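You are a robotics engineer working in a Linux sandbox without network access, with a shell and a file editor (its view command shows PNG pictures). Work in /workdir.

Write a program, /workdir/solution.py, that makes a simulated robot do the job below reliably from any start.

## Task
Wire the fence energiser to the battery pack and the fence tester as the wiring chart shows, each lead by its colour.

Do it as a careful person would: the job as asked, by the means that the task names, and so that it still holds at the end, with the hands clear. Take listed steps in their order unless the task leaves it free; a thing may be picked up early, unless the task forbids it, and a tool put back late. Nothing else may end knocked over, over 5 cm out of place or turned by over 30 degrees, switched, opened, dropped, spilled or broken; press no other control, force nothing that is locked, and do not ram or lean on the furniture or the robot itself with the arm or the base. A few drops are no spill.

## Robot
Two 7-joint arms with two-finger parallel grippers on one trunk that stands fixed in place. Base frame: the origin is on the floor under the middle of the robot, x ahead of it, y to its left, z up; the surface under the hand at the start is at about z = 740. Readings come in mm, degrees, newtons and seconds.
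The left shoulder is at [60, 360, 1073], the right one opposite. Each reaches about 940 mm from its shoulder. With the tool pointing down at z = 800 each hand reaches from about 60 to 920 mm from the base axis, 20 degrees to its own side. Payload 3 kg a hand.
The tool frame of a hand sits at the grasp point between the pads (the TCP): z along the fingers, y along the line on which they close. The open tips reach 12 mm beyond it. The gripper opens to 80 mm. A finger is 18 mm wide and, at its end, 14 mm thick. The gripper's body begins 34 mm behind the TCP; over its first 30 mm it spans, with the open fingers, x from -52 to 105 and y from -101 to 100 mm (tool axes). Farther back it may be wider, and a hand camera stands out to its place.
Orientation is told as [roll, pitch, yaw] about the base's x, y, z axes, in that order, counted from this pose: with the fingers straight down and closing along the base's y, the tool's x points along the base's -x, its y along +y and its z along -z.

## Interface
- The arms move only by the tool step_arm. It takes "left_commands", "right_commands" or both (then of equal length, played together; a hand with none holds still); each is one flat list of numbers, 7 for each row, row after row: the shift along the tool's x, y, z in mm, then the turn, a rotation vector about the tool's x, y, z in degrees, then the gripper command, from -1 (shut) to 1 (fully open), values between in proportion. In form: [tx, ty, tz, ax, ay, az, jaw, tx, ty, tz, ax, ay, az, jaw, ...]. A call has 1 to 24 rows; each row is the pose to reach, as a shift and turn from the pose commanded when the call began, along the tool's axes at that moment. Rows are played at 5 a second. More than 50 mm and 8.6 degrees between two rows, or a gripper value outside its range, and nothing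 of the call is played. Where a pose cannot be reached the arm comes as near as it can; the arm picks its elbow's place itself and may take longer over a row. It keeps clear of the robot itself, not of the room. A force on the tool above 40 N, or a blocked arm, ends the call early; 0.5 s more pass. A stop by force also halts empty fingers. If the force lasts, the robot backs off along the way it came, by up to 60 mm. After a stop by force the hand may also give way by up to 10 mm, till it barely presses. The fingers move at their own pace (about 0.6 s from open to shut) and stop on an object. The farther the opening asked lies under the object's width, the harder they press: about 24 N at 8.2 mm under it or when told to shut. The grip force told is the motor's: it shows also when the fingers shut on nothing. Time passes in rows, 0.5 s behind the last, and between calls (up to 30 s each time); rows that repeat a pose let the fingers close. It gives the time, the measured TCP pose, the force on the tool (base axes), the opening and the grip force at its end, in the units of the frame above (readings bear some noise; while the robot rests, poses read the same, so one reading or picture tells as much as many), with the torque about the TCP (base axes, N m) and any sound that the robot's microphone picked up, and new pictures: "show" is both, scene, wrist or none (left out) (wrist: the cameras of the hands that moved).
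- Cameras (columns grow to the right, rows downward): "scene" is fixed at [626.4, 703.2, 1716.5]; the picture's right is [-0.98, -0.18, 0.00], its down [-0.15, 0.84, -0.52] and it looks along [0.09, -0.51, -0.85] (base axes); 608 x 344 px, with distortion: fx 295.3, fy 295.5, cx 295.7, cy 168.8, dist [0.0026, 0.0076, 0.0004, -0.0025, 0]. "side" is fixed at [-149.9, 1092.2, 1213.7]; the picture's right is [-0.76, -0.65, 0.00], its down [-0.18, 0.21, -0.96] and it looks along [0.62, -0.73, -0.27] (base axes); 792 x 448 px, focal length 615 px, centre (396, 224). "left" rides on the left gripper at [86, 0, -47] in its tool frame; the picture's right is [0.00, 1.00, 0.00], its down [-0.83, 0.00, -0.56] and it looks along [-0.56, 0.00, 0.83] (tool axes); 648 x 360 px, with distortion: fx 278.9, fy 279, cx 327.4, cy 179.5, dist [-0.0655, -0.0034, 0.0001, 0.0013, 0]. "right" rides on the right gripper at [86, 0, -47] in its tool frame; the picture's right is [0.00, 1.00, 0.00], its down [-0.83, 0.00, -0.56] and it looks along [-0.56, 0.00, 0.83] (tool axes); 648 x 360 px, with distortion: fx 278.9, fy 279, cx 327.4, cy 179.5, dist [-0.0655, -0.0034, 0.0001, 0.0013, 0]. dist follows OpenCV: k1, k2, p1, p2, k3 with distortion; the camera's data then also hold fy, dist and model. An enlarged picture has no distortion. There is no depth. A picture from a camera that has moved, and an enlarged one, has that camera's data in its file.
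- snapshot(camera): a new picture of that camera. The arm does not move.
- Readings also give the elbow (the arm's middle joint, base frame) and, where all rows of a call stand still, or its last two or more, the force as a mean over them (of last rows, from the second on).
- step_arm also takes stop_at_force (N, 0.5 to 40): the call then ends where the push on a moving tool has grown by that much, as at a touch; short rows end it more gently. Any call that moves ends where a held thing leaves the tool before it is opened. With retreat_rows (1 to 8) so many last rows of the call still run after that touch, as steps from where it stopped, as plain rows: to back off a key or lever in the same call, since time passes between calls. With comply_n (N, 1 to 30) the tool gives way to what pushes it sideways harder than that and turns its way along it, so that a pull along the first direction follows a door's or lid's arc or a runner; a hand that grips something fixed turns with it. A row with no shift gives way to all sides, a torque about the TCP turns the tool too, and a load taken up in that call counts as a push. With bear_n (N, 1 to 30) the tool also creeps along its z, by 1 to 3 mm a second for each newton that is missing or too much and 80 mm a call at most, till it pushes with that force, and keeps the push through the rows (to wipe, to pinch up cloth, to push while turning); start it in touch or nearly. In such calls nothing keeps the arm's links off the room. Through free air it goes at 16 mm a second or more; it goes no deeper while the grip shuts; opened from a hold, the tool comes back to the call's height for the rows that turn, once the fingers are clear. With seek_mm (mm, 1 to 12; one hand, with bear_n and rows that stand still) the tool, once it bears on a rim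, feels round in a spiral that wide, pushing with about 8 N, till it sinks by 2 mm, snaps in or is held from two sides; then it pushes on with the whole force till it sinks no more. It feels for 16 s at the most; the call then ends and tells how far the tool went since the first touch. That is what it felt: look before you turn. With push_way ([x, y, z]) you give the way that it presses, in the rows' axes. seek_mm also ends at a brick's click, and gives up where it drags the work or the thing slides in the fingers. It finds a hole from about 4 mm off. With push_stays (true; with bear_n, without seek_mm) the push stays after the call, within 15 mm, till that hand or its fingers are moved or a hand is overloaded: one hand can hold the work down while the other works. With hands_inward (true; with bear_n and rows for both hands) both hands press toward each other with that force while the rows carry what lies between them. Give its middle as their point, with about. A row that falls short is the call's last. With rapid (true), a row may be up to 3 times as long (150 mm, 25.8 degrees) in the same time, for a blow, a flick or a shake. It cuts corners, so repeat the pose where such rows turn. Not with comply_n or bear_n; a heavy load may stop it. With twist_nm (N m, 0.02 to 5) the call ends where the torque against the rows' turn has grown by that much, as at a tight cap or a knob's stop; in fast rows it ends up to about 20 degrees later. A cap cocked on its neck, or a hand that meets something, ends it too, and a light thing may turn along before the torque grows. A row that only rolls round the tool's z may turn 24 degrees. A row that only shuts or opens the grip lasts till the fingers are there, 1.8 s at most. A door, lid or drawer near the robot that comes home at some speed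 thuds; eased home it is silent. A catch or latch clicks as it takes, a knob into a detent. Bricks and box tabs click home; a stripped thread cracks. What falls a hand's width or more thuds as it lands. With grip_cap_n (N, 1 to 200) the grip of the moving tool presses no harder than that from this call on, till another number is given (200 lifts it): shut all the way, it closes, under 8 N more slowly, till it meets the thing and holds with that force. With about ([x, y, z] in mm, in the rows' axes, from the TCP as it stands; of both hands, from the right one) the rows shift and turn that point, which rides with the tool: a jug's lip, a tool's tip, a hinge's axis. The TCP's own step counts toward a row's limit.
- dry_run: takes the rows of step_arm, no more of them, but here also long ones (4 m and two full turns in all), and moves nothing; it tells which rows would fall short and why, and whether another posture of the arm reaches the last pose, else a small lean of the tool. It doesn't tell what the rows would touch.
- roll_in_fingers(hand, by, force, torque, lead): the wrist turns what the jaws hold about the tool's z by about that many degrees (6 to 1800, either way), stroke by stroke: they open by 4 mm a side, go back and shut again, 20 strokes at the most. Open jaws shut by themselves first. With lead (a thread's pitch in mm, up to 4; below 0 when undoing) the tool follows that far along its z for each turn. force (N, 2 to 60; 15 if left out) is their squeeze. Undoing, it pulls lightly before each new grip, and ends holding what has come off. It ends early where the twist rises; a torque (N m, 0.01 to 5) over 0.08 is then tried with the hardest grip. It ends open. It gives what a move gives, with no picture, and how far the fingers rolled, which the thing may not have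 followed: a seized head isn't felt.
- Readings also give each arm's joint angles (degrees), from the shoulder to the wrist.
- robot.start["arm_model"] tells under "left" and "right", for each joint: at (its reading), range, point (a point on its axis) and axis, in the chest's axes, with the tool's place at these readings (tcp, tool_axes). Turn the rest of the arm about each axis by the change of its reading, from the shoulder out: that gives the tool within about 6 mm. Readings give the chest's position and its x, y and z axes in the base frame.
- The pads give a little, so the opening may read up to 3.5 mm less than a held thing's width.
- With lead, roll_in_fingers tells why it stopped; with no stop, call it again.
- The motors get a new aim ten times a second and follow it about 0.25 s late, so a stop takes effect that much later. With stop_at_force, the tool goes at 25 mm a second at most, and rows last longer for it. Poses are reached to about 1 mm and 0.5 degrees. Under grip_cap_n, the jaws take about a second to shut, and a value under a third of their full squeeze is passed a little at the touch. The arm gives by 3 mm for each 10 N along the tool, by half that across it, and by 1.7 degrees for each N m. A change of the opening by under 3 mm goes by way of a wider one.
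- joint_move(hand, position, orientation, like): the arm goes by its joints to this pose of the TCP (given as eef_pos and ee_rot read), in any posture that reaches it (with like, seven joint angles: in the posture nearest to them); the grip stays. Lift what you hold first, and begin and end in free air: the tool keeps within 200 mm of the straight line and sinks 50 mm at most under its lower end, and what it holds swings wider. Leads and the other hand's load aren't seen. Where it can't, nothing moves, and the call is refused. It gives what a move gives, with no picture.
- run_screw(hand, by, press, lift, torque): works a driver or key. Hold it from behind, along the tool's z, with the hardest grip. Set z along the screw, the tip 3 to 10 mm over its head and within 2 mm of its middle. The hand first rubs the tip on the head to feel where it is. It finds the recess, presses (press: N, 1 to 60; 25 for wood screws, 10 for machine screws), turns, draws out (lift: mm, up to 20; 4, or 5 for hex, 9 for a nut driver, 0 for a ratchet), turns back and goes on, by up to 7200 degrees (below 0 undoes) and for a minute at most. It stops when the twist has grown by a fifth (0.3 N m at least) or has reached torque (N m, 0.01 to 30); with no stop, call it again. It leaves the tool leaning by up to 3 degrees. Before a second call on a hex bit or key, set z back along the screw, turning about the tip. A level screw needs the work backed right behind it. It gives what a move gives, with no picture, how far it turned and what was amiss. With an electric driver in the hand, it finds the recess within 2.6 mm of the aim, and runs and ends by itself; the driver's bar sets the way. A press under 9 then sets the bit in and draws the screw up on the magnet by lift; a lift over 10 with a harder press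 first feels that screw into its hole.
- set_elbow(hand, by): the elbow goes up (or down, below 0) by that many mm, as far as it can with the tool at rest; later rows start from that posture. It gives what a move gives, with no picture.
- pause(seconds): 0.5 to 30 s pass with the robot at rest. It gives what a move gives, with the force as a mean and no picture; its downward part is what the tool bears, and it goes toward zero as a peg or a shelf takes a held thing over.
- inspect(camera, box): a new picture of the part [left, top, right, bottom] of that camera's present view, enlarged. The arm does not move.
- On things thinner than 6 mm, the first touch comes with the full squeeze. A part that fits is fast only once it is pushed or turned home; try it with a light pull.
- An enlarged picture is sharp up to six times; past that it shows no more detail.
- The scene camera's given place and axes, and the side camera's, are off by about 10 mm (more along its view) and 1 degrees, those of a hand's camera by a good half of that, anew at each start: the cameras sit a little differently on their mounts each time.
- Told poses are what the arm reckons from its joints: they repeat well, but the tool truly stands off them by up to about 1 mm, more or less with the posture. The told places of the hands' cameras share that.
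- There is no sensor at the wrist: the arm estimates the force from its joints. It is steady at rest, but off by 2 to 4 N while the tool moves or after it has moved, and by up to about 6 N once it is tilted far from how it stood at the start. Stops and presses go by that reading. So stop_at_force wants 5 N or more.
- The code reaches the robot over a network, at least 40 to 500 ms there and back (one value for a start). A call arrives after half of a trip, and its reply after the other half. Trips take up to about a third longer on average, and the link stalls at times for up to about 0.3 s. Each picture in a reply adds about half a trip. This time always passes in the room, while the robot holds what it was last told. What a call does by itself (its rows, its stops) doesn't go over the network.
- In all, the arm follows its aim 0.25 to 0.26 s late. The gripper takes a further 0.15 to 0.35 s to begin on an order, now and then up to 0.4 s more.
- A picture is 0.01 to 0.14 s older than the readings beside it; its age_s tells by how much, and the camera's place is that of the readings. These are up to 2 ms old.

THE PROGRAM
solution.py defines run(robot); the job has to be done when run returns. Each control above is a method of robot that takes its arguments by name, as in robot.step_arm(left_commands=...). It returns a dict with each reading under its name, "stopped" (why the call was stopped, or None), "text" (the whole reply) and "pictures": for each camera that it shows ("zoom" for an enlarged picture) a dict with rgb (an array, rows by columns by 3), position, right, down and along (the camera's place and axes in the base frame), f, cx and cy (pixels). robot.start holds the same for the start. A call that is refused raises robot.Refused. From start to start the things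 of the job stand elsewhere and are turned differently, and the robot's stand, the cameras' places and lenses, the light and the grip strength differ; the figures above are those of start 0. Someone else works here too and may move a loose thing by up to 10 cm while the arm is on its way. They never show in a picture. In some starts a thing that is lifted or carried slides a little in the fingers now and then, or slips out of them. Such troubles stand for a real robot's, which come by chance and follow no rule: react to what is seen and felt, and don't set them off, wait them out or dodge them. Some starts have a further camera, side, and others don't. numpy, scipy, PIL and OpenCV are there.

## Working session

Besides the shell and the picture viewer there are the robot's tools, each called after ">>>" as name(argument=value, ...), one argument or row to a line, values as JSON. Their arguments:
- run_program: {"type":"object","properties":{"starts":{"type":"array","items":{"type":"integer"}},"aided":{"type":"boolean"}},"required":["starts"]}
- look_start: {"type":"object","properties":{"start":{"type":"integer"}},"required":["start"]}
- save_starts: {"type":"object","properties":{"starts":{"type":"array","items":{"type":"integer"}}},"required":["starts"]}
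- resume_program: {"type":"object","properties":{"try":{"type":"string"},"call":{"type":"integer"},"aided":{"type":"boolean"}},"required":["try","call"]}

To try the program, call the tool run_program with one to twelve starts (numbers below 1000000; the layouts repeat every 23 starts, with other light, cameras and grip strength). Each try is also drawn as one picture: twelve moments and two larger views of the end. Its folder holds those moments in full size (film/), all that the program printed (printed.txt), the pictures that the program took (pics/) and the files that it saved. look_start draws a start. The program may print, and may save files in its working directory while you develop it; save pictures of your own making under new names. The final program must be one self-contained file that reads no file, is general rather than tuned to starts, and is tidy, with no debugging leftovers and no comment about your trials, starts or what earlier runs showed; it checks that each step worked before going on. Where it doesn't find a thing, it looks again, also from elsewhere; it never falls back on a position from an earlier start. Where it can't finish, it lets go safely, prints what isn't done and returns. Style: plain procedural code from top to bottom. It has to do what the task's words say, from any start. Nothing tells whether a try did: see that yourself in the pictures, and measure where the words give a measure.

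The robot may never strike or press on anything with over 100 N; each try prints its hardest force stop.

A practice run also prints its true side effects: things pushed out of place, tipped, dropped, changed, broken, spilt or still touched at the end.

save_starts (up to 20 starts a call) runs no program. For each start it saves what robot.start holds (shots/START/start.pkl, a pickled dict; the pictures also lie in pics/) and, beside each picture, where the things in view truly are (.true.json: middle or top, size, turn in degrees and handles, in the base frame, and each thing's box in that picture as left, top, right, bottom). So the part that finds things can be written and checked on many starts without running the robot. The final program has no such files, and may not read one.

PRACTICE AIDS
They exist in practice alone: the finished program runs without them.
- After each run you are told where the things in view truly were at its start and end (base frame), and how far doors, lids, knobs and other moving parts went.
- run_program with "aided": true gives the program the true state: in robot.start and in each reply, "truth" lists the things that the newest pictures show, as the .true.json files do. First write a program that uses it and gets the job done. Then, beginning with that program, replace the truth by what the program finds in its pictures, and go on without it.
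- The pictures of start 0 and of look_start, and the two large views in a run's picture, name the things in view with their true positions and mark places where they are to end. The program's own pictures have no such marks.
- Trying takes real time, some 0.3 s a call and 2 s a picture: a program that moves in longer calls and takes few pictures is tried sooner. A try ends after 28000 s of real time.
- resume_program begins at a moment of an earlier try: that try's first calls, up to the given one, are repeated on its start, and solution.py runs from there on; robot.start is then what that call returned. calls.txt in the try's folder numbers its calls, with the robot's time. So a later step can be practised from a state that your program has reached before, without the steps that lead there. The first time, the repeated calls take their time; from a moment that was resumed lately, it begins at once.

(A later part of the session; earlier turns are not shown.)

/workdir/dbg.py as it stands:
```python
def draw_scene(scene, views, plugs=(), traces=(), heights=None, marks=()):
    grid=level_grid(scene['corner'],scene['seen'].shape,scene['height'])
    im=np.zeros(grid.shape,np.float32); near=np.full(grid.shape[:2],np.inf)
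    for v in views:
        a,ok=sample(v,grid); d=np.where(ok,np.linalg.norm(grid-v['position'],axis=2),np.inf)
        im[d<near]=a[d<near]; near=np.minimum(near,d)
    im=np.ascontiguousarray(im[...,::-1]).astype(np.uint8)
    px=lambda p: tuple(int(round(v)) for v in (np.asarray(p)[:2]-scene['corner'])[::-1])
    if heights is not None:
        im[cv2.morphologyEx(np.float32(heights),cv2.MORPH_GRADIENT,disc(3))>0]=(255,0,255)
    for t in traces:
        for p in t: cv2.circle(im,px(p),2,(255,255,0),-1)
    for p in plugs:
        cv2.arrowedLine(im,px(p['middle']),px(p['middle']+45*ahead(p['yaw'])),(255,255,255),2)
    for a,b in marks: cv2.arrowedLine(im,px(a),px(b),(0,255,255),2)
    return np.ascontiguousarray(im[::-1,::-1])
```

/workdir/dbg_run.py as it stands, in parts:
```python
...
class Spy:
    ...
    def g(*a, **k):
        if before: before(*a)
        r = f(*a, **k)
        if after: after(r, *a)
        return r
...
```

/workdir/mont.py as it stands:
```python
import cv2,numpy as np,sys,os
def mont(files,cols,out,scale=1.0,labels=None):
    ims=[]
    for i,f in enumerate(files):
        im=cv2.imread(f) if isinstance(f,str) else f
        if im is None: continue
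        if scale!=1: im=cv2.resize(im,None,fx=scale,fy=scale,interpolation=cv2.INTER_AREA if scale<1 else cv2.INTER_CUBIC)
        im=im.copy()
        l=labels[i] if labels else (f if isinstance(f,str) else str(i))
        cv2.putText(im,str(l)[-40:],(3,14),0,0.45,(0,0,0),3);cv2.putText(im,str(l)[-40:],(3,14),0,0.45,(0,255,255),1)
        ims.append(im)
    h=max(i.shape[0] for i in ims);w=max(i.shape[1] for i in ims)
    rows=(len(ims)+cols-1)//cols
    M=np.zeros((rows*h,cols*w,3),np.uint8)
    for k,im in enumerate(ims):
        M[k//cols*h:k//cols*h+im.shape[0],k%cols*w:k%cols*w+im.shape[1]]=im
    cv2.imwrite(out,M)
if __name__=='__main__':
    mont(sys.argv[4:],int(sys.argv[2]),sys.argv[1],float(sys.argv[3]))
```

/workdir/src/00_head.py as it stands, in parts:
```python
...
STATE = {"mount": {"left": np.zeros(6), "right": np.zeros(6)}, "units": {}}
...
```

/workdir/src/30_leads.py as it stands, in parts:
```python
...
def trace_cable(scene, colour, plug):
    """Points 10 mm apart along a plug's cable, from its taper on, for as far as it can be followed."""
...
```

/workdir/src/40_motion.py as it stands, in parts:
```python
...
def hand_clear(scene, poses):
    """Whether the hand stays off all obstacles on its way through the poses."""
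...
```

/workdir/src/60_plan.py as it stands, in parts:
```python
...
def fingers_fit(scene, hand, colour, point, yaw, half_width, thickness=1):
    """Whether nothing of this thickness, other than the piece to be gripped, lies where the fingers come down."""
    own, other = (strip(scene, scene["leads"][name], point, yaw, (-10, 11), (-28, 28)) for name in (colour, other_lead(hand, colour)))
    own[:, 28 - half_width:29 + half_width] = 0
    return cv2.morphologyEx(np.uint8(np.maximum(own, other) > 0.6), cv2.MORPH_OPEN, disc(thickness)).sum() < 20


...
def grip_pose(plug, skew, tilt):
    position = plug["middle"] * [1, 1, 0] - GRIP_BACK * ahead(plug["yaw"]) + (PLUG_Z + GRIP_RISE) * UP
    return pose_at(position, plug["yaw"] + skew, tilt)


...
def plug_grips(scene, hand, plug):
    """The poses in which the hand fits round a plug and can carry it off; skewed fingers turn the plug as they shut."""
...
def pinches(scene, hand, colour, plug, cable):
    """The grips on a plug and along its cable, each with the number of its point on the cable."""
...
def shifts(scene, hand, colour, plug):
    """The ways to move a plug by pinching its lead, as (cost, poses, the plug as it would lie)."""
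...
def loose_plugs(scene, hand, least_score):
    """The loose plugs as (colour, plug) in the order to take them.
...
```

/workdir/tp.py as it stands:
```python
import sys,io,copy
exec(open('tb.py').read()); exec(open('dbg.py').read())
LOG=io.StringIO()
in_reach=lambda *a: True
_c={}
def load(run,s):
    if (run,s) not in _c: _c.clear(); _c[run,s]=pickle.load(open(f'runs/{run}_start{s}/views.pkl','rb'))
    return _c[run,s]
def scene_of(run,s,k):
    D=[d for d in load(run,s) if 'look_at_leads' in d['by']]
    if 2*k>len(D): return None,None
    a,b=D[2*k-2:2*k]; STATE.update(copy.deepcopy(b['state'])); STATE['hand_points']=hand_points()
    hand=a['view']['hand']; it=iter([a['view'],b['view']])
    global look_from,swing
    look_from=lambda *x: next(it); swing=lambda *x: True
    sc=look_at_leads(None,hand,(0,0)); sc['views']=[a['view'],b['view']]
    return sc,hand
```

View /workdir/v/a.png

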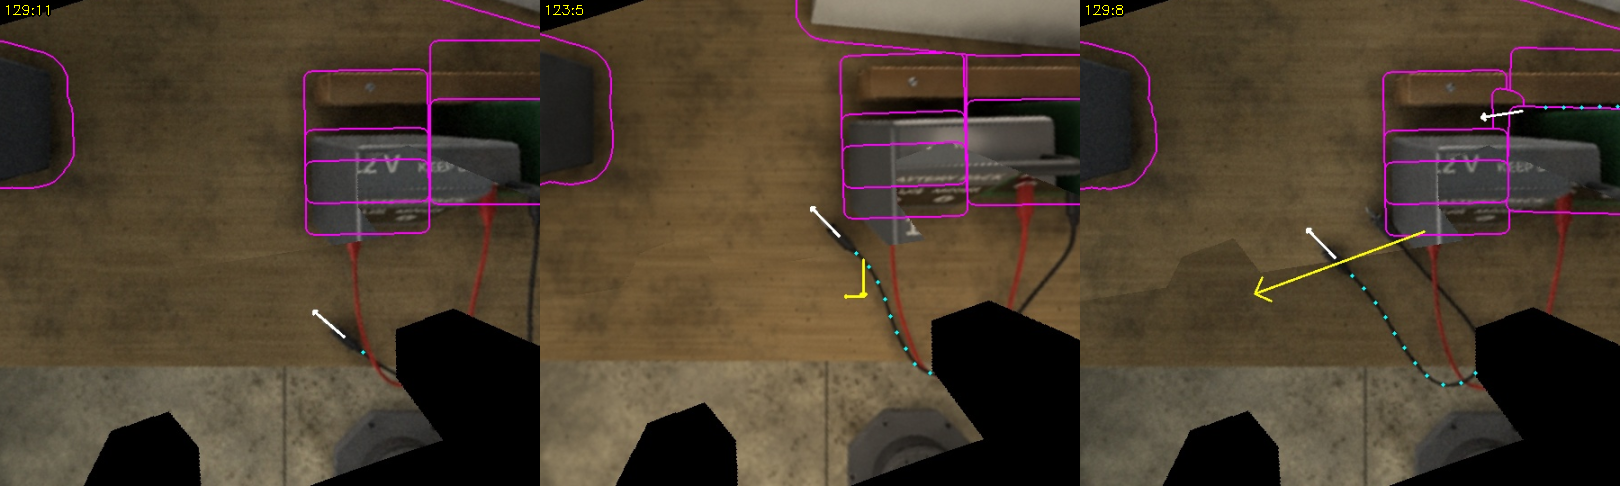

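```bash
cd /workdir && cat tb.py && cat > t11.py <<'E'
exec(open('tp.py').read())
for a in sys.argv[1:]:
    run,s,k=a.split(':')
    sc,hand=scene_of(run,int(s),int(k)); STATE['missed']=[]
    for c,p in loose_plugs(sc,hand,0.6):
        print(a,c,p, 'fit',fingers_fit(sc, hand, c, grip_pose(p, 0, 0)[:3], p["yaw"], 10))
        print(' grips',[g[3:5] for g in plug_grips(sc,hand,p)])
        cable=trace_cable(sc,c,p); print(' cable',len(cable))
        print(' pinches',[(st,g[:5]) for st,g in pinches(sc,hand,c,p,cable)])
        S=sorted(shifts(sc,hand,c,p),key=lambda s:s[0]); print(' shifts',len(S))
        for cost,poses,moved in S[:6]:
            pu=grip_pose(moved, np.clip(-moved["yaw"], -12, 12), 43)
            print('   ',round(cost),poses[0][:5],poses[-1][:2],moved,hand_clear(sc,[pu]),hand_clear(sc,poses))
E
python t11.py 013:129:11 013:129:12 013:129:14 013:123:5 013:123:7 2>&1 | cut -c1-400
```

```text
import glob,pickle,time,sys
exec(''.join(open(f).read()+'\n' for f in sorted(glob.glob('src/*.py'))))
np.set_printoptions(precision=2,suppress=True,linewidth=200)
from mont import mont
CAL=pickle.load(open('cal.pkl','rb'))
def surveys():
    for f in sorted(glob.glob('runs/00[89]*/data.pkl')):
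        D=pickle.load(open(f,'rb'))
        for hand in ('left','right'): STATE['mount'][hand]=CAL[f,hand]
        V={(n,h):make_view(r['pictures'][h],h,r) for n,h,r in D if h}
        T={}
        for n,h,r in D:
            for t in r['truth']: T[t['name'],round(t['centre'][0]/8),round(t['centre'][1]/8)]=t
        yield f[9:-9],D,V,list(T.values())
013:129:11 black {'middle': array([589.76, 407.46, 745.5 ]), 'yaw': 50.0, 'score': np.float32(0.76972985)} fit False
 grips [array([50., 35.]), array([50., 43.]), array([38., 35.]), array([38., 43.]), array([62., 35.]), array([62., 43.]), array([26., 35.]), array([26., 43.]), array([74., 35.]), array([74., 43.]), array([16., 35.]), array([16., 43.])]
 cable 1
 pinches []
 shifts 0
013:129:12 black {'middle': array([589.71, 407.55, 745.5 ]), 'yaw': 50.0, 'score': np.float32(0.72636837)} fit False
 grips [array([50., 35.]), array([50., 43.]), array([38., 35.]), array([38., 43.]), array([62., 35.]), array([62., 43.]), array([26., 35.]), array([26., 43.]), array([74., 35.]), array([74., 43.]), array([16., 35.]), array([16., 43.])]
 cable 1
 pinches []
 shifts 0
013:129:14 black {'middle': array([589.41, 407.71, 745.5 ]), 'yaw': 50.0, 'score': np.float32(0.69500864)} fit False
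 grips [array([50., 35.]), array([50., 43.]), array([38., 35.]), array([38., 43.]), array([62., 35.]), array([62., 43.]), array([26., 35.]), array([26., 43.]), array([74., 35.]), array([74., 43.]), array([16., 35.]), array([16., 43.])]
 cable 1
 pinches []
 shifts 0
013:123:5 black {'middle': array([695.49, 359.08, 745.5 ]), 'yaw': 45.0, 'score': np.float32(0.79941803)} fit True
 grips []
 cable 18
 pinches [(1, array([669.44, 332.8 , 755.61,  26.25,  43.  ]))]
 shifts 94
    86 [669.44 332.8  755.61  26.25  43.  ] [646.97 352.8 ] {'middle': array([666.52, 384.22, 761.5 ]), 'yaw': 57.86076545636351} False True
    91 [669.44 332.8  755.61  26.25  43.  ] [646.97 372.8 ] {'middle': array([662.69, 406.3 , 761.5 ]), 'yaw': 64.61761674078423} False True
    93 [669.44 332.8  755.61  26.25  43.  ] [664.97 372.8 ] {'middle': array([682.74, 405.26, 761.5 ]), 'yaw': 61.05527327274365} False True
    93 [669.44 332.8  755.61  26.25  43.  ] [664.97 392.8 ] {'middle': array([679.01, 427.04, 761.5 ]), 'yaw': 67.46258654187483} False True
    95 [669.44 332.8  755.61  26.25  43.  ] [664.97 352.8 ] {'middle': array([686.65, 382.79, 761.5 ]), 'yaw': 53.88410236707273} False True
    96 [669.44 332.8  755.61  26.25  43.  ] [664.97 412.8 ] {'middle': array([675.56, 448.26, 761.5 ]), 'yaw': 73.12821529454959} False True
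013:123:7 black {'middle': array([695.18, 358.96, 745.5 ]), 'yaw': 45.0, 'score': np.float32(0.7768712)} fit True
 grips []
 cable 39
 pinches []
 shifts 0
```

```bash
cd /workdir && for s in 129 132 134 136; do echo == $s; grep -nE "PICKFAIL|TUGFAIL" runs/013_start$s/log.txt | cut -d: -f1 | while read n; do sed -n "$((n-22)),${n}p" runs/013_start$s/log.txt | grep -E "unit|gap|PICK|TUG|STOP" | cut -c1-150; done; done; ls runs/013_start129/film
```

```text
== 129
 335.3   unit energiser [735.8 203.2] -1.5 0.81
 335.3   unit battery [712.5 382.6] 0.8 0.73
 335.3   gap ('battery', 'PLUS') 1.6
 335.3   gap ('energiser', 'PLUS') 0.2
 345.0 PICK black [672.4 502.2 755.9  20.   43. ] skew -24.0
      #170 l [672.5, 500.9, 761.7] [0.8, 42.8, -158.5] F [0.7, 0.5, 3.7] w 33.4 q [-38, 44, 22, 109, -145, 18, -43] STOP stopped in row 4 (left hand):
 358.2   PICKFAIL None
== 132
 443.6   unit energiser [745.8 100.1] -0.4 0.71
 443.6   unit tester [746.1 -79. ] 0.0 0.87
 443.6   gap ('tester', 'FENCE') 0.7
 443.6   gap ('energiser', 'FENCE') 1.6
 454.4 TUG green [700.  -74.8 755.6 -23.1  43. ] -> [ 684.6 -254.8  771.6  -23.1   43. ]
      #197 r [699.4, -73.6, 795.7] [-0.2, 43.1, 156.9] F [-0.5, 0.6, 1.3] w 24.7 q [-5, 53, 39, 99, -103, 53, -59] STOP stopped in row 1 (right hand):
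 468.4   TUGFAIL
 507.9   unit energiser [745.8 100.1] -0.4 0.71
 507.9   unit tester [745.7 -78.9] 0.0 0.87
 507.9   gap ('tester', 'FENCE') 0.7
 507.9   gap ('energiser', 'FENCE') 1.6
 518.9 PICK green [692.3 -80.8 755.9 -24.   43. ] skew 12.0
      #228 r [691.1, -79.1, 793.3] [-0.8, 43.1, 155.7] F [-0.8, -1.2, 2.9] w 28.9 q [-5, 52, 39, 101, -104, 53, -57] STOP stopped in row 1 (right hand
 533.8   PICKFAIL None
== 134
 237.2   unit energiser [745.7  99.4] -0.4 0.75
 237.2   unit battery [739.6 286.3] 0.7 0.75
 237.2   gap ('energiser', 'PLUS') 1.4
 237.2   gap ('battery', 'PLUS') 0.6
 237.2   gap ('energiser', 'MINUS') 1.1
 248.3 PICK black [644.9 397.9 755.9  60.   43. ] skew 0.0
      #111 l [644.6, 398.1, 760.1] [1.6, 42.8, -119.3] F [-1.4, 1.3, 2.9] w 23.7 q [-9, 37, 11, 118, -94, 41, -36] STOP stopped in row 5 (left hand): 
 263.4   PICKFAIL None
      #111 l [644.6, 398.1, 760.1] [1.6, 42.8, -119.3] F [-1.4, 1.3, 2.9] w 23.7 q [-9, 37, 11, 118, -94, 41, -36] STOP stopped in row 5 (left hand): 
 263.4   PICKFAIL None
 267.1   unit energiser [745.7  99.6] -0.4 0.76
 267.1   unit battery [739.6 286.4] 0.7 0.73
 267.1   gap ('energiser', 'PLUS') 1.4
 267.1   gap ('battery', 'PLUS') 0.6
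 267.1   gap ('energiser', 'MINUS') 1.1
 277.9 PICK black [644.  396.4 755.9  61.   43. ] skew 0.0
      #125 l [643.3, 396.3, 760.1] [1.4, 42.7, -119.3] F [-1.1, 0.5, 2.6] w 23.7 q [-8, 37, 10, 118, -94, 41, -36] STOP stopped in row 5 (left hand): 
 292.8   PICKFAIL None
== 136
 546.3   unit energiser [745.5 100.1] 0.0 0.66
 546.3   unit tester [736.3 -84.6] -2.2 0.85
 546.3   gap ('energiser', 'FENCE') 1.4
 546.3   gap ('tester', 'EARTH') 0.8
 546.3   gap ('energiser', 'EARTH') 0.5
 556.9 PICK orange [ 670.9 -204.5  755.9  -36.    43. ] skew 12.0
      #251 r [671.5, -204.6, 762.3] [-1.0, 42.8, 143.3] F [-1.7, 0.7, 4.4] w 28.9 q [-15, 49, 37, 111, -107, 54, -46] STOP stopped in row 4 (right han
 571.2   PICKFAIL None
      #251 r [671.5, -204.6, 762.3] [-1.0, 42.8, 143.3] F [-1.7, 0.7, 4.4] w 28.9 q [-15, 49, 37, 111, -107, 54, -46] STOP stopped in row 4 (right han
 571.2   PICKFAIL None
 574.2   unit energiser [745.1  99.8] 0.0 0.66
 574.2   unit tester [735.9 -84.7] -2.2 0.86
 574.2   gap ('energiser', 'FENCE') 1.3
 574.2   gap ('tester', 'EARTH') 1.1
 574.2   gap ('energiser', 'EARTH') 0.3
 584.5 PICK orange [ 670.3 -204.1  755.9  -35.    43. ] skew 12.0
      #265 r [671.1, -204.8, 760.4] [-2.5, 42.5, 142.3] F [-1.1, 1.2, 2.6] w 28.9 q [-16, 49, 37, 111, -108, 53, -45] STOP stopped in row 8 (right han
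 599.3   PICKFAIL None
00_0s.png
01_35s.png
02_75s.png
03_106s.png
04_152s.png
05_196s.png
06_273s.png
07_342s.png
08_473s.png
09_591s.png
10_772s.png
11_847s.png
```

View /workdir/runs/013_start123/film.png

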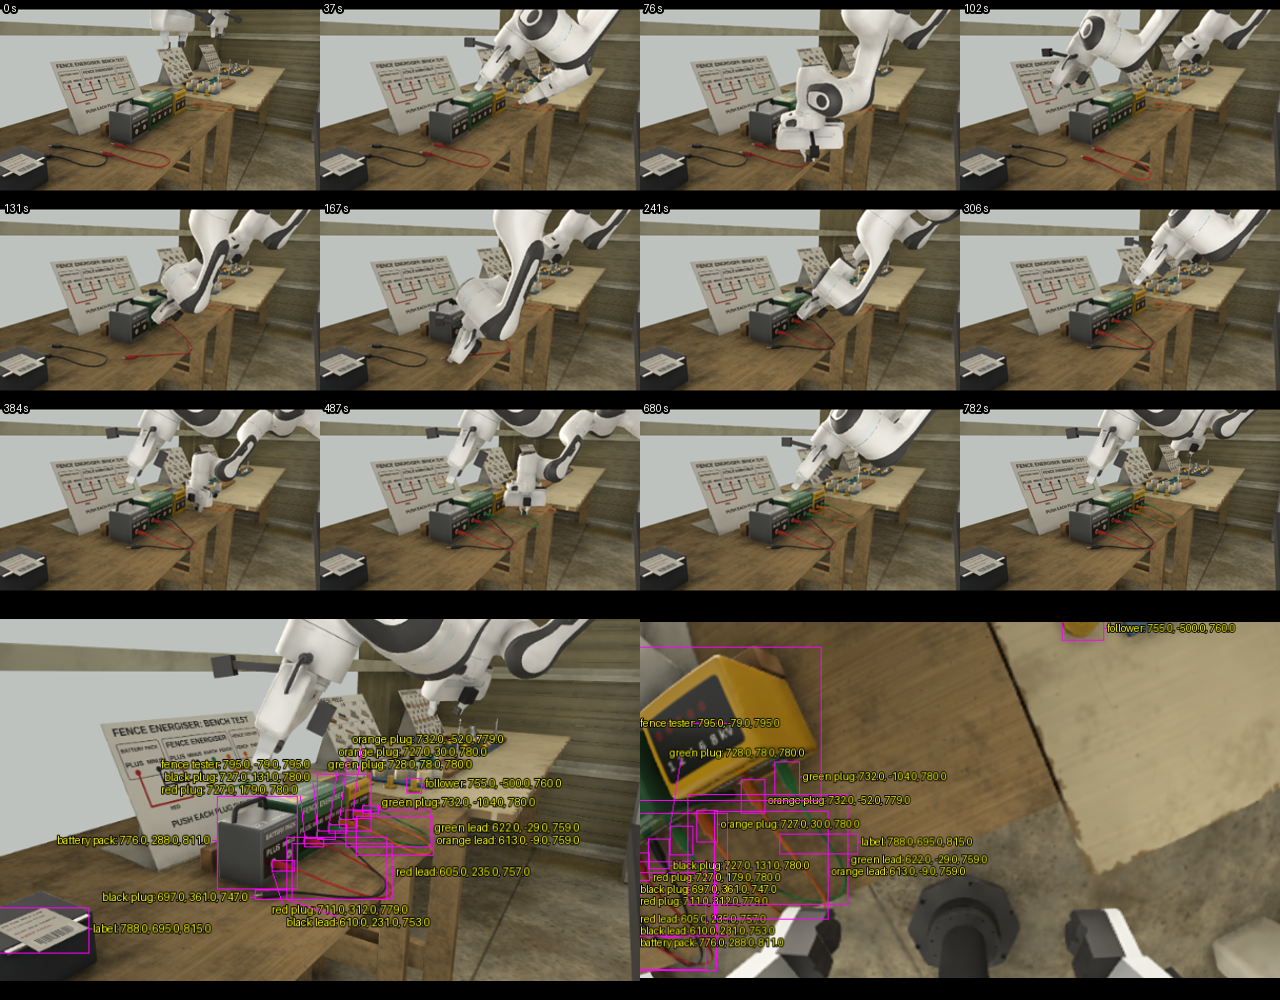

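```bash
cd /workdir && cat > holes.py <<'E'
import re,glob,sys,numpy as np
for f in sorted(glob.glob(f'runs/{sys.argv[1]}_start*/log.txt')):
    L=open(f).read().splitlines()
    for i,l in enumerate(L):
        if '  held' in l:
            j=next((k for k in range(i,len(L)) if re.search('hole|HOLEFAIL|PLUGFAIL',L[k])),None)
            if 'PLUGFAIL' in L[j]: print(f[9:-8],'PLUGFAIL'); continue
            calls=[c for c in L[i:j] if c.startswith('      #')]
            P=[np.array(eval(re.findall(r'\[.*?\]',c)[0])) for c in calls]
            s=float(L[j].split()[-1]); x0=P[-1][0]+s
            e=next(k for k in range(j,len(L)) if re.search('press|SNAPFAIL|PLUGFAIL',L[k]))
            end=np.array(eval(re.findall(r'\[.*?\]',L[e-1])[0])) if L[e-1].startswith('   ') and '#' in L[e-1] else P[-1]
            if len(calls)>2 or 'STOP' in calls[-1] or 'all' in sys.argv:
                q=eval(re.findall(r'\[.*?\]',calls[1])[3])
                print(f[14:-8],calls[0].split()[1],'q6',q[5],re.sub(r'array|\s+',' ',l[13:]),'|',' '.join('(%.1f %.1f %.1f)'%(x0-p[0],p[1]-P[0][1],p[2]-789.4) for p in P[1::2]),'| end %.1f %.1f'%(end[1]-P[0][1],end[2]-789.4))
E
python holes.py 013 | cut -c1-250; grep -c "  held" runs/013*/log.txt | tr '\n' ' '
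```

```text
117 l q6 17  [23.5 -1.3] [( ([10.9, 0.2, -6.2]), -91.0, 107)] | (8.7 -0.5 -0.4) | end -0.7 -0.2
117 l q6 8  [23.5 -1.6] [( ([10.9, 0.8, -5.6]), -87.0, 106)] | (10.0 0.0 -0.5) | end 0.5 -0.5
123 l q6 4  [27.5 -0.3] [( ([15.3, 0.3, -6.5]), -88.0, 105)] | (10.5 0.4 -0.1) | end 1.1 0.3
123 r q6 44  [22.5 -1.5] [( ([13.2, -0.3, -4.9]), -92.0, 107)] | (9.6 -0.1 -1.1) | end 0.2 -0.5
123 r q6 35  [26.5 -1.1] [( ([17.3, 1.1, -4.5]), -85.0, 111)] | (10.2 -0.2 -1.5) | end 2.7 -1.1
124 l q6 12  [23.5 -1.4] [( ([10.2, -0.1, -6.9]), -90.0, 101)] | (11.0 0.0 -1.0) (9.8 -0.5 -2.1) (12.0 -0.1 2.8) (11.6 2.2 -0.4) (11.8 -2.4 0.7) (8.0 -0.4 -2.4) | end -0.5 -1.8
129 l q6 6  [23.5 -0.8] [( ([10.6, -0.5, -3.8]), -92.0, 111)] | (12.1 0.3 0.0) (11.7 -0.6 -1.8) (11.9 0.5 2.1) (12.1 1.2 -0.1) (11.9 -1.1 0.5) (8.0 -0.5 -5.0) | end 0.7 -4.1
129 l q6 6  [23.5 -1.3] [( ([11.5, -0.3, -4.8]), -96.0, 100)] | (10.8 -1.2 0.8) (12.1 0.3 -2.5) (8.0 -1.3 1.7) | end -5.5 -0.1
129 r q6 48  [22.5 -0.4] [( ([11.4, 0.3, -6.8]), -89.0, 106)] | (10.1 -0.4 -0.2) (11.8 0.9 -1.9) (10.4 -0.4 0.6) (12.0 2.7 1.6) (8.0 -0.7 0.1) | end -0.6 0.2
129 r q6 40  [22.5 -0.3] [( ([12.5, 0.3, -6. ]), -90.0, 107)] | (8.8 -0.7 -0.4) | end 0.0 -0.4
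130 r q6 35  [22.5 1.3] [( ([10.5, -0.4, -8.9]), -87.0, 98)] | (9.1 0.4 0.2) | end 1.0 0.2
130 r q6 44  [29.5 1.2] [( ([17.4, 0.2, -6.1]), -89.0, 107)] | (8.7 0.1 0.3) | end 0.1 0.7
131 r q6 33  [23.5 -0.8] [( ([11.9, 0. , -6.6]), -84.0, 102)] | (11.7 0.7 0.4) (12.7 0.4 -2.1) (8.0 0.0 1.6) | end 1.1 1.0
132 l q6 13  [22.5 -0.4] [( ([10.7, 0. , -8.4]), -90.0, 98)] | (9.6 -0.2 -0.3) | end -0.3 -0.2
132 r q6 44  [23.5 0.5] [( ([11.2, 0.2, -8.4]), -90.0, 99)] | (9.3 -0.1 -0.1) | end 0.1 0.3
132 r q6 27  [30.5 -0.2] [( ([16.7, 1.2, -2.2]), -86.0, 97)] | (9.9 1.6 0.8) | end 4.8 0.2
133 r q6 33  [26.5 1.3] [( ([13.9, 0.4, -6.2]), -88.0, 100)] | (12.1 0.3 -0.8) (8.7 0.1 -1.4) | end 0.6 -1.7
134 r q6 45  [23.5 -2.1] [( ([14.2, -0.2, -5.3]), -91.0, 106)] | (13.3 -0.6 -0.5) (14.1 0.7 -1.1) (13.1 -1.1 0.8) (14.5 2.2 0.5) (10.3 -2.0 -0.2) | end -2.0 0.0
135 r q6 41  [23.5 -0.8] [( ([10.7, -0.5, -5.7]), -88.0, 110)] | (12.2 0.5 0.1) (8.0 0.2 -2.7) | end 0.1 -1.9
runs/013_start117/log.txt:8 runs/013_start123/log.txt:7 runs/013_start124/log.txt:8 runs/013_start129/log.txt:7 runs/013_start130/log.txt:8 runs/013_start131/log.txt:8 runs/013_start132/log.txt:8 runs/013_start133/log.txt:8 runs/013_start134/log.txt:8 runs/013_start135/log.txt:8 runs/013_start136/log.txt:8 
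```

```bash
cd /workdir && awk '/ 418.3 /,/ 463.4 /' runs/013_start129/log.txt | cut -c1-230; awk '/ 320.1 /,/ 345.0 /' runs/013_start129/log.txt | cut -c1-200
```

```text
 418.3   picked [646.  309.7 755.9  31.   35.    0. ]
      #203 l [646.7, 230.2, 816.0] [-0.2, 30.1, 178.5] F [-0.5, 0.1, 0.0] w 12.0 q [-3, 32, 9, 118, -99, 5, -81]   
      #204 l [647.5, 230.3, 815.8] [-0.1, 50.8, 178.6] F [-1.3, -0.5, 0.6] w 12.0 q [-14, 32, 25, 122, -150, 28, -33]   
 424.4   held [23.5 -1.3] [(array([11.5, -0.3, -4.8]), -96.0, 100)]
 424.4   unit energiser [736.2 202.6] -1.5 0.79
      #206 l [693.7, 231.2, 789.1] [-0.1, 35.0, 178.5] F [0.4, 0.9, 1.5] w 12.0 q [-3, 41, 9, 106, -113, 7, -68]   
      #207 l [701.1, 230.0, 790.2] [-0.1, 35.1, 178.5] F [-2.0, -0.9, 0.6] w 12.0 q [-2, 42, 8, 105, -111, 6, -70] STOP stopped in row 10 (left hand): the force on the tool changed by as much as was asked; the commanded pose now l
      #208 l [693.8, 231.9, 788.8] [-0.1, 35.0, 178.5] F [-0.6, 0.0, 0.6] w 12.0 q [-3, 41, 9, 106, -113, 6, -68]   
      #209 l [699.8, 231.5, 786.9] [-0.1, 35.0, 178.5] F [0.1, 0.4, -0.4] w 12.0 q [-3, 42, 8, 105, -112, 6, -69] STOP stopped in row 10 (left hand): the force on the tool changed by as much as was asked; the commanded pose now li
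      #210 l [693.4, 230.8, 787.6] [-0.1, 35.0, 178.5] F [1.0, -0.3, 0.7] w 12.0 q [-3, 41, 9, 106, -113, 7, -67]   
      #211 l [703.9, 229.9, 791.1] [0.1, 34.8, 178.3] F [-5.5, 0.1, 0.4] w 12.0 q [-2, 42, 7, 104, -109, 5, -72]   
 439.3   hole 8.0
      #212 l [707.4, 229.6, 791.3] [0.2, 34.6, 178.3] F [-15.0, 2.0, 1.8] w 12.0 q [-2, 42, 7, 104, -107, 5, -74]   
      #213 l [713.0, 230.6, 790.6] [0.0, 34.6, 178.4] F [-8.1, -0.2, -3.7] w 12.0 q [-1, 43, 7, 103, -104, 5, -76]   
      #214 l [718.3, 228.2, 789.8] [0.2, 34.6, 178.2] F [-17.8, 0.5, 0.7] w 12.0 q [-1, 44, 6, 102, -102, 4, -78]   
      #215 l [720.5, 227.3, 789.6] [-0.3, 34.8, 178.4] F [-0.2, 0.5, -1.4] w 12.0 q [-1, 44, 6, 102, -102, 5, -78] STOP stopped in row 6 (left hand): the force on the tool passed its limit at 40 N (the readings are from after the 
      #216 l [723.1, 225.7, 789.3] [-1.2, 34.7, 178.5] F [-3.2, 0.2, 0.0] w 12.0 q [0, 44, 6, 102, -99, 6, -80] STOP stopped in row 4 (left hand): the force on the tool passed its limit at 40 N (the readings are from after the sto
 448.6   press -9.8
 448.6 PLUGGED ('energiser', 'MINUS')
      #217 l [723.1, 225.8, 789.3] [-1.2, 34.7, 178.5] F [0.7, 0.3, 0.2] w 23.9 q [0, 44, 6, 102, -99, 6, -80]   
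      #218 l [712.9, 226.5, 834.4] [-1.2, 34.7, 178.5] F [0.5, -0.3, -0.4] w 23.9 q [-1, 36, 6, 108, -92, 6, -87]   
      #219 l [597.8, 321.7, 850.3] [0.3, 54.8, -179.7] F [0.3, -0.7, 2.0] w 80.0 q [-49, 27, 49, 137, -163, 32, -32]   
 454.1   unit energiser [746.2 199.5] 0.0 0.75
 454.1   unit battery [713.3 382.2] 0.8 0.74
 454.1   gap ('battery', 'PLUS') 1.2
 454.1   gap ('energiser', 'PLUS') 0.4
 454.1   gap ('energiser', 'MINUS') 0.5
      #221 l [595.7, 491.7, 988.9] [0.2, 34.7, -160.1] F [0.6, -1.1, 0.3] w 80.0 q [-50, 1, 30, 143, -41, 0, -139]   
      #223 l [595.0, 491.5, 989.9] [0.2, 34.7, -160.1] F [1.1, 1.5, 0.0] w 80.0 q [-50, 0, 30, 144, -39, 0, -140]   
      #224 l [784.7, 520.7, 955.0] [-0.2, 32.3, -159.9] F [-0.9, 0.1, 0.3] w 80.0 q [-38, 34, 27, 101, -49, 20, -136]   
 463.4 MAP 11 left black [589.8 407.5] 50 0.77
 320.1   hole 8.0
      #153 l [683.1, 406.7, 784.7] [0.4, 34.8, -178.0] F [-13.9, -1.5, -1.0] w 12.0 q [-34, 44, 22, 108, -126, 5, -74]   
      #154 l [683.4, 406.8, 784.8] [0.4, 34.7, -178.0] F [-14.9, -1.5, -0.6] w 12.0 q [-33, 44, 22, 107, -126, 5, -74]   
      #155 l [686.8, 407.5, 785.1] [0.3, 34.8, -177.9] F [-17.7, 1.1, 2.4] w 12.0 q [-33, 44, 22, 107, -125, 5, -75]   
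      #156 l [689.3, 407.6, 785.3] [0.3, 34.8, -177.9] F [-17.6, 0.6, 1.6] w 12.0 q [-32, 44, 21, 106, -124, 4, -76]  HEARD snap 
 328.8   press -2.3
 328.8 PLUGGED ('battery', 'PLUS')
      #157 l [689.3, 407.6, 785.3] [0.2, 34.6, -178.0] F [-0.6, -0.9, 0.9] w 23.9 q [-32, 44, 21, 106, -124, 4, -76]   
      #158 l [684.7, 406.2, 830.6] [0.1, 35.1, -178.1] F [0.3, 0.5, -1.6] w 23.9 q [-29, 36, 17, 111, -117, 1, -79]   
 332.5   SHORT left [678.9 407.2 830.3   2.1  34.8  -0.3] [684.7 406.2 830.6   1.9  35.1  -0.1]
      #159 l [593.4, 321.6, 849.3] [-0.2, 55.1, 179.7] F [0.1, 0.0, 1.5] w 79.8 q [-50, 27, 50, 138, -164, 33, -33]   
 335.3   unit energiser [735.8 203.2] -1.5 0.81
 335.3   unit battery [712.5 382.6] 0.8 0.73
 335.3   gap ('battery', 'PLUS') 1.6
 335.3   gap ('energiser', 'PLUS') 0.2
      #161 l [595.0, 491.1, 990.0] [0.1, 35.1, -160.1] F [1.1, -1.1, -0.3] w 79.8 q [-51, 0, 31, 144, -43, 0, -137]   
      #163 l [595.0, 491.0, 989.8] [0.1, 35.0, -160.1] F [1.2, -1.4, -0.6] w 79.8 q [-51, 0, 31, 144, -43, 0, -137]   
      #164 l [784.8, 520.6, 954.7] [0.0, 32.1, -160.0] F [-0.1, -1.0, -0.4] w 79.8 q [-39, 34, 28, 101, -50, 20, -136]   
 345.0 MAP 8 left black [840.4 299.3] 99 0.62 | black [677.4 507.1] 44 0.81
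```

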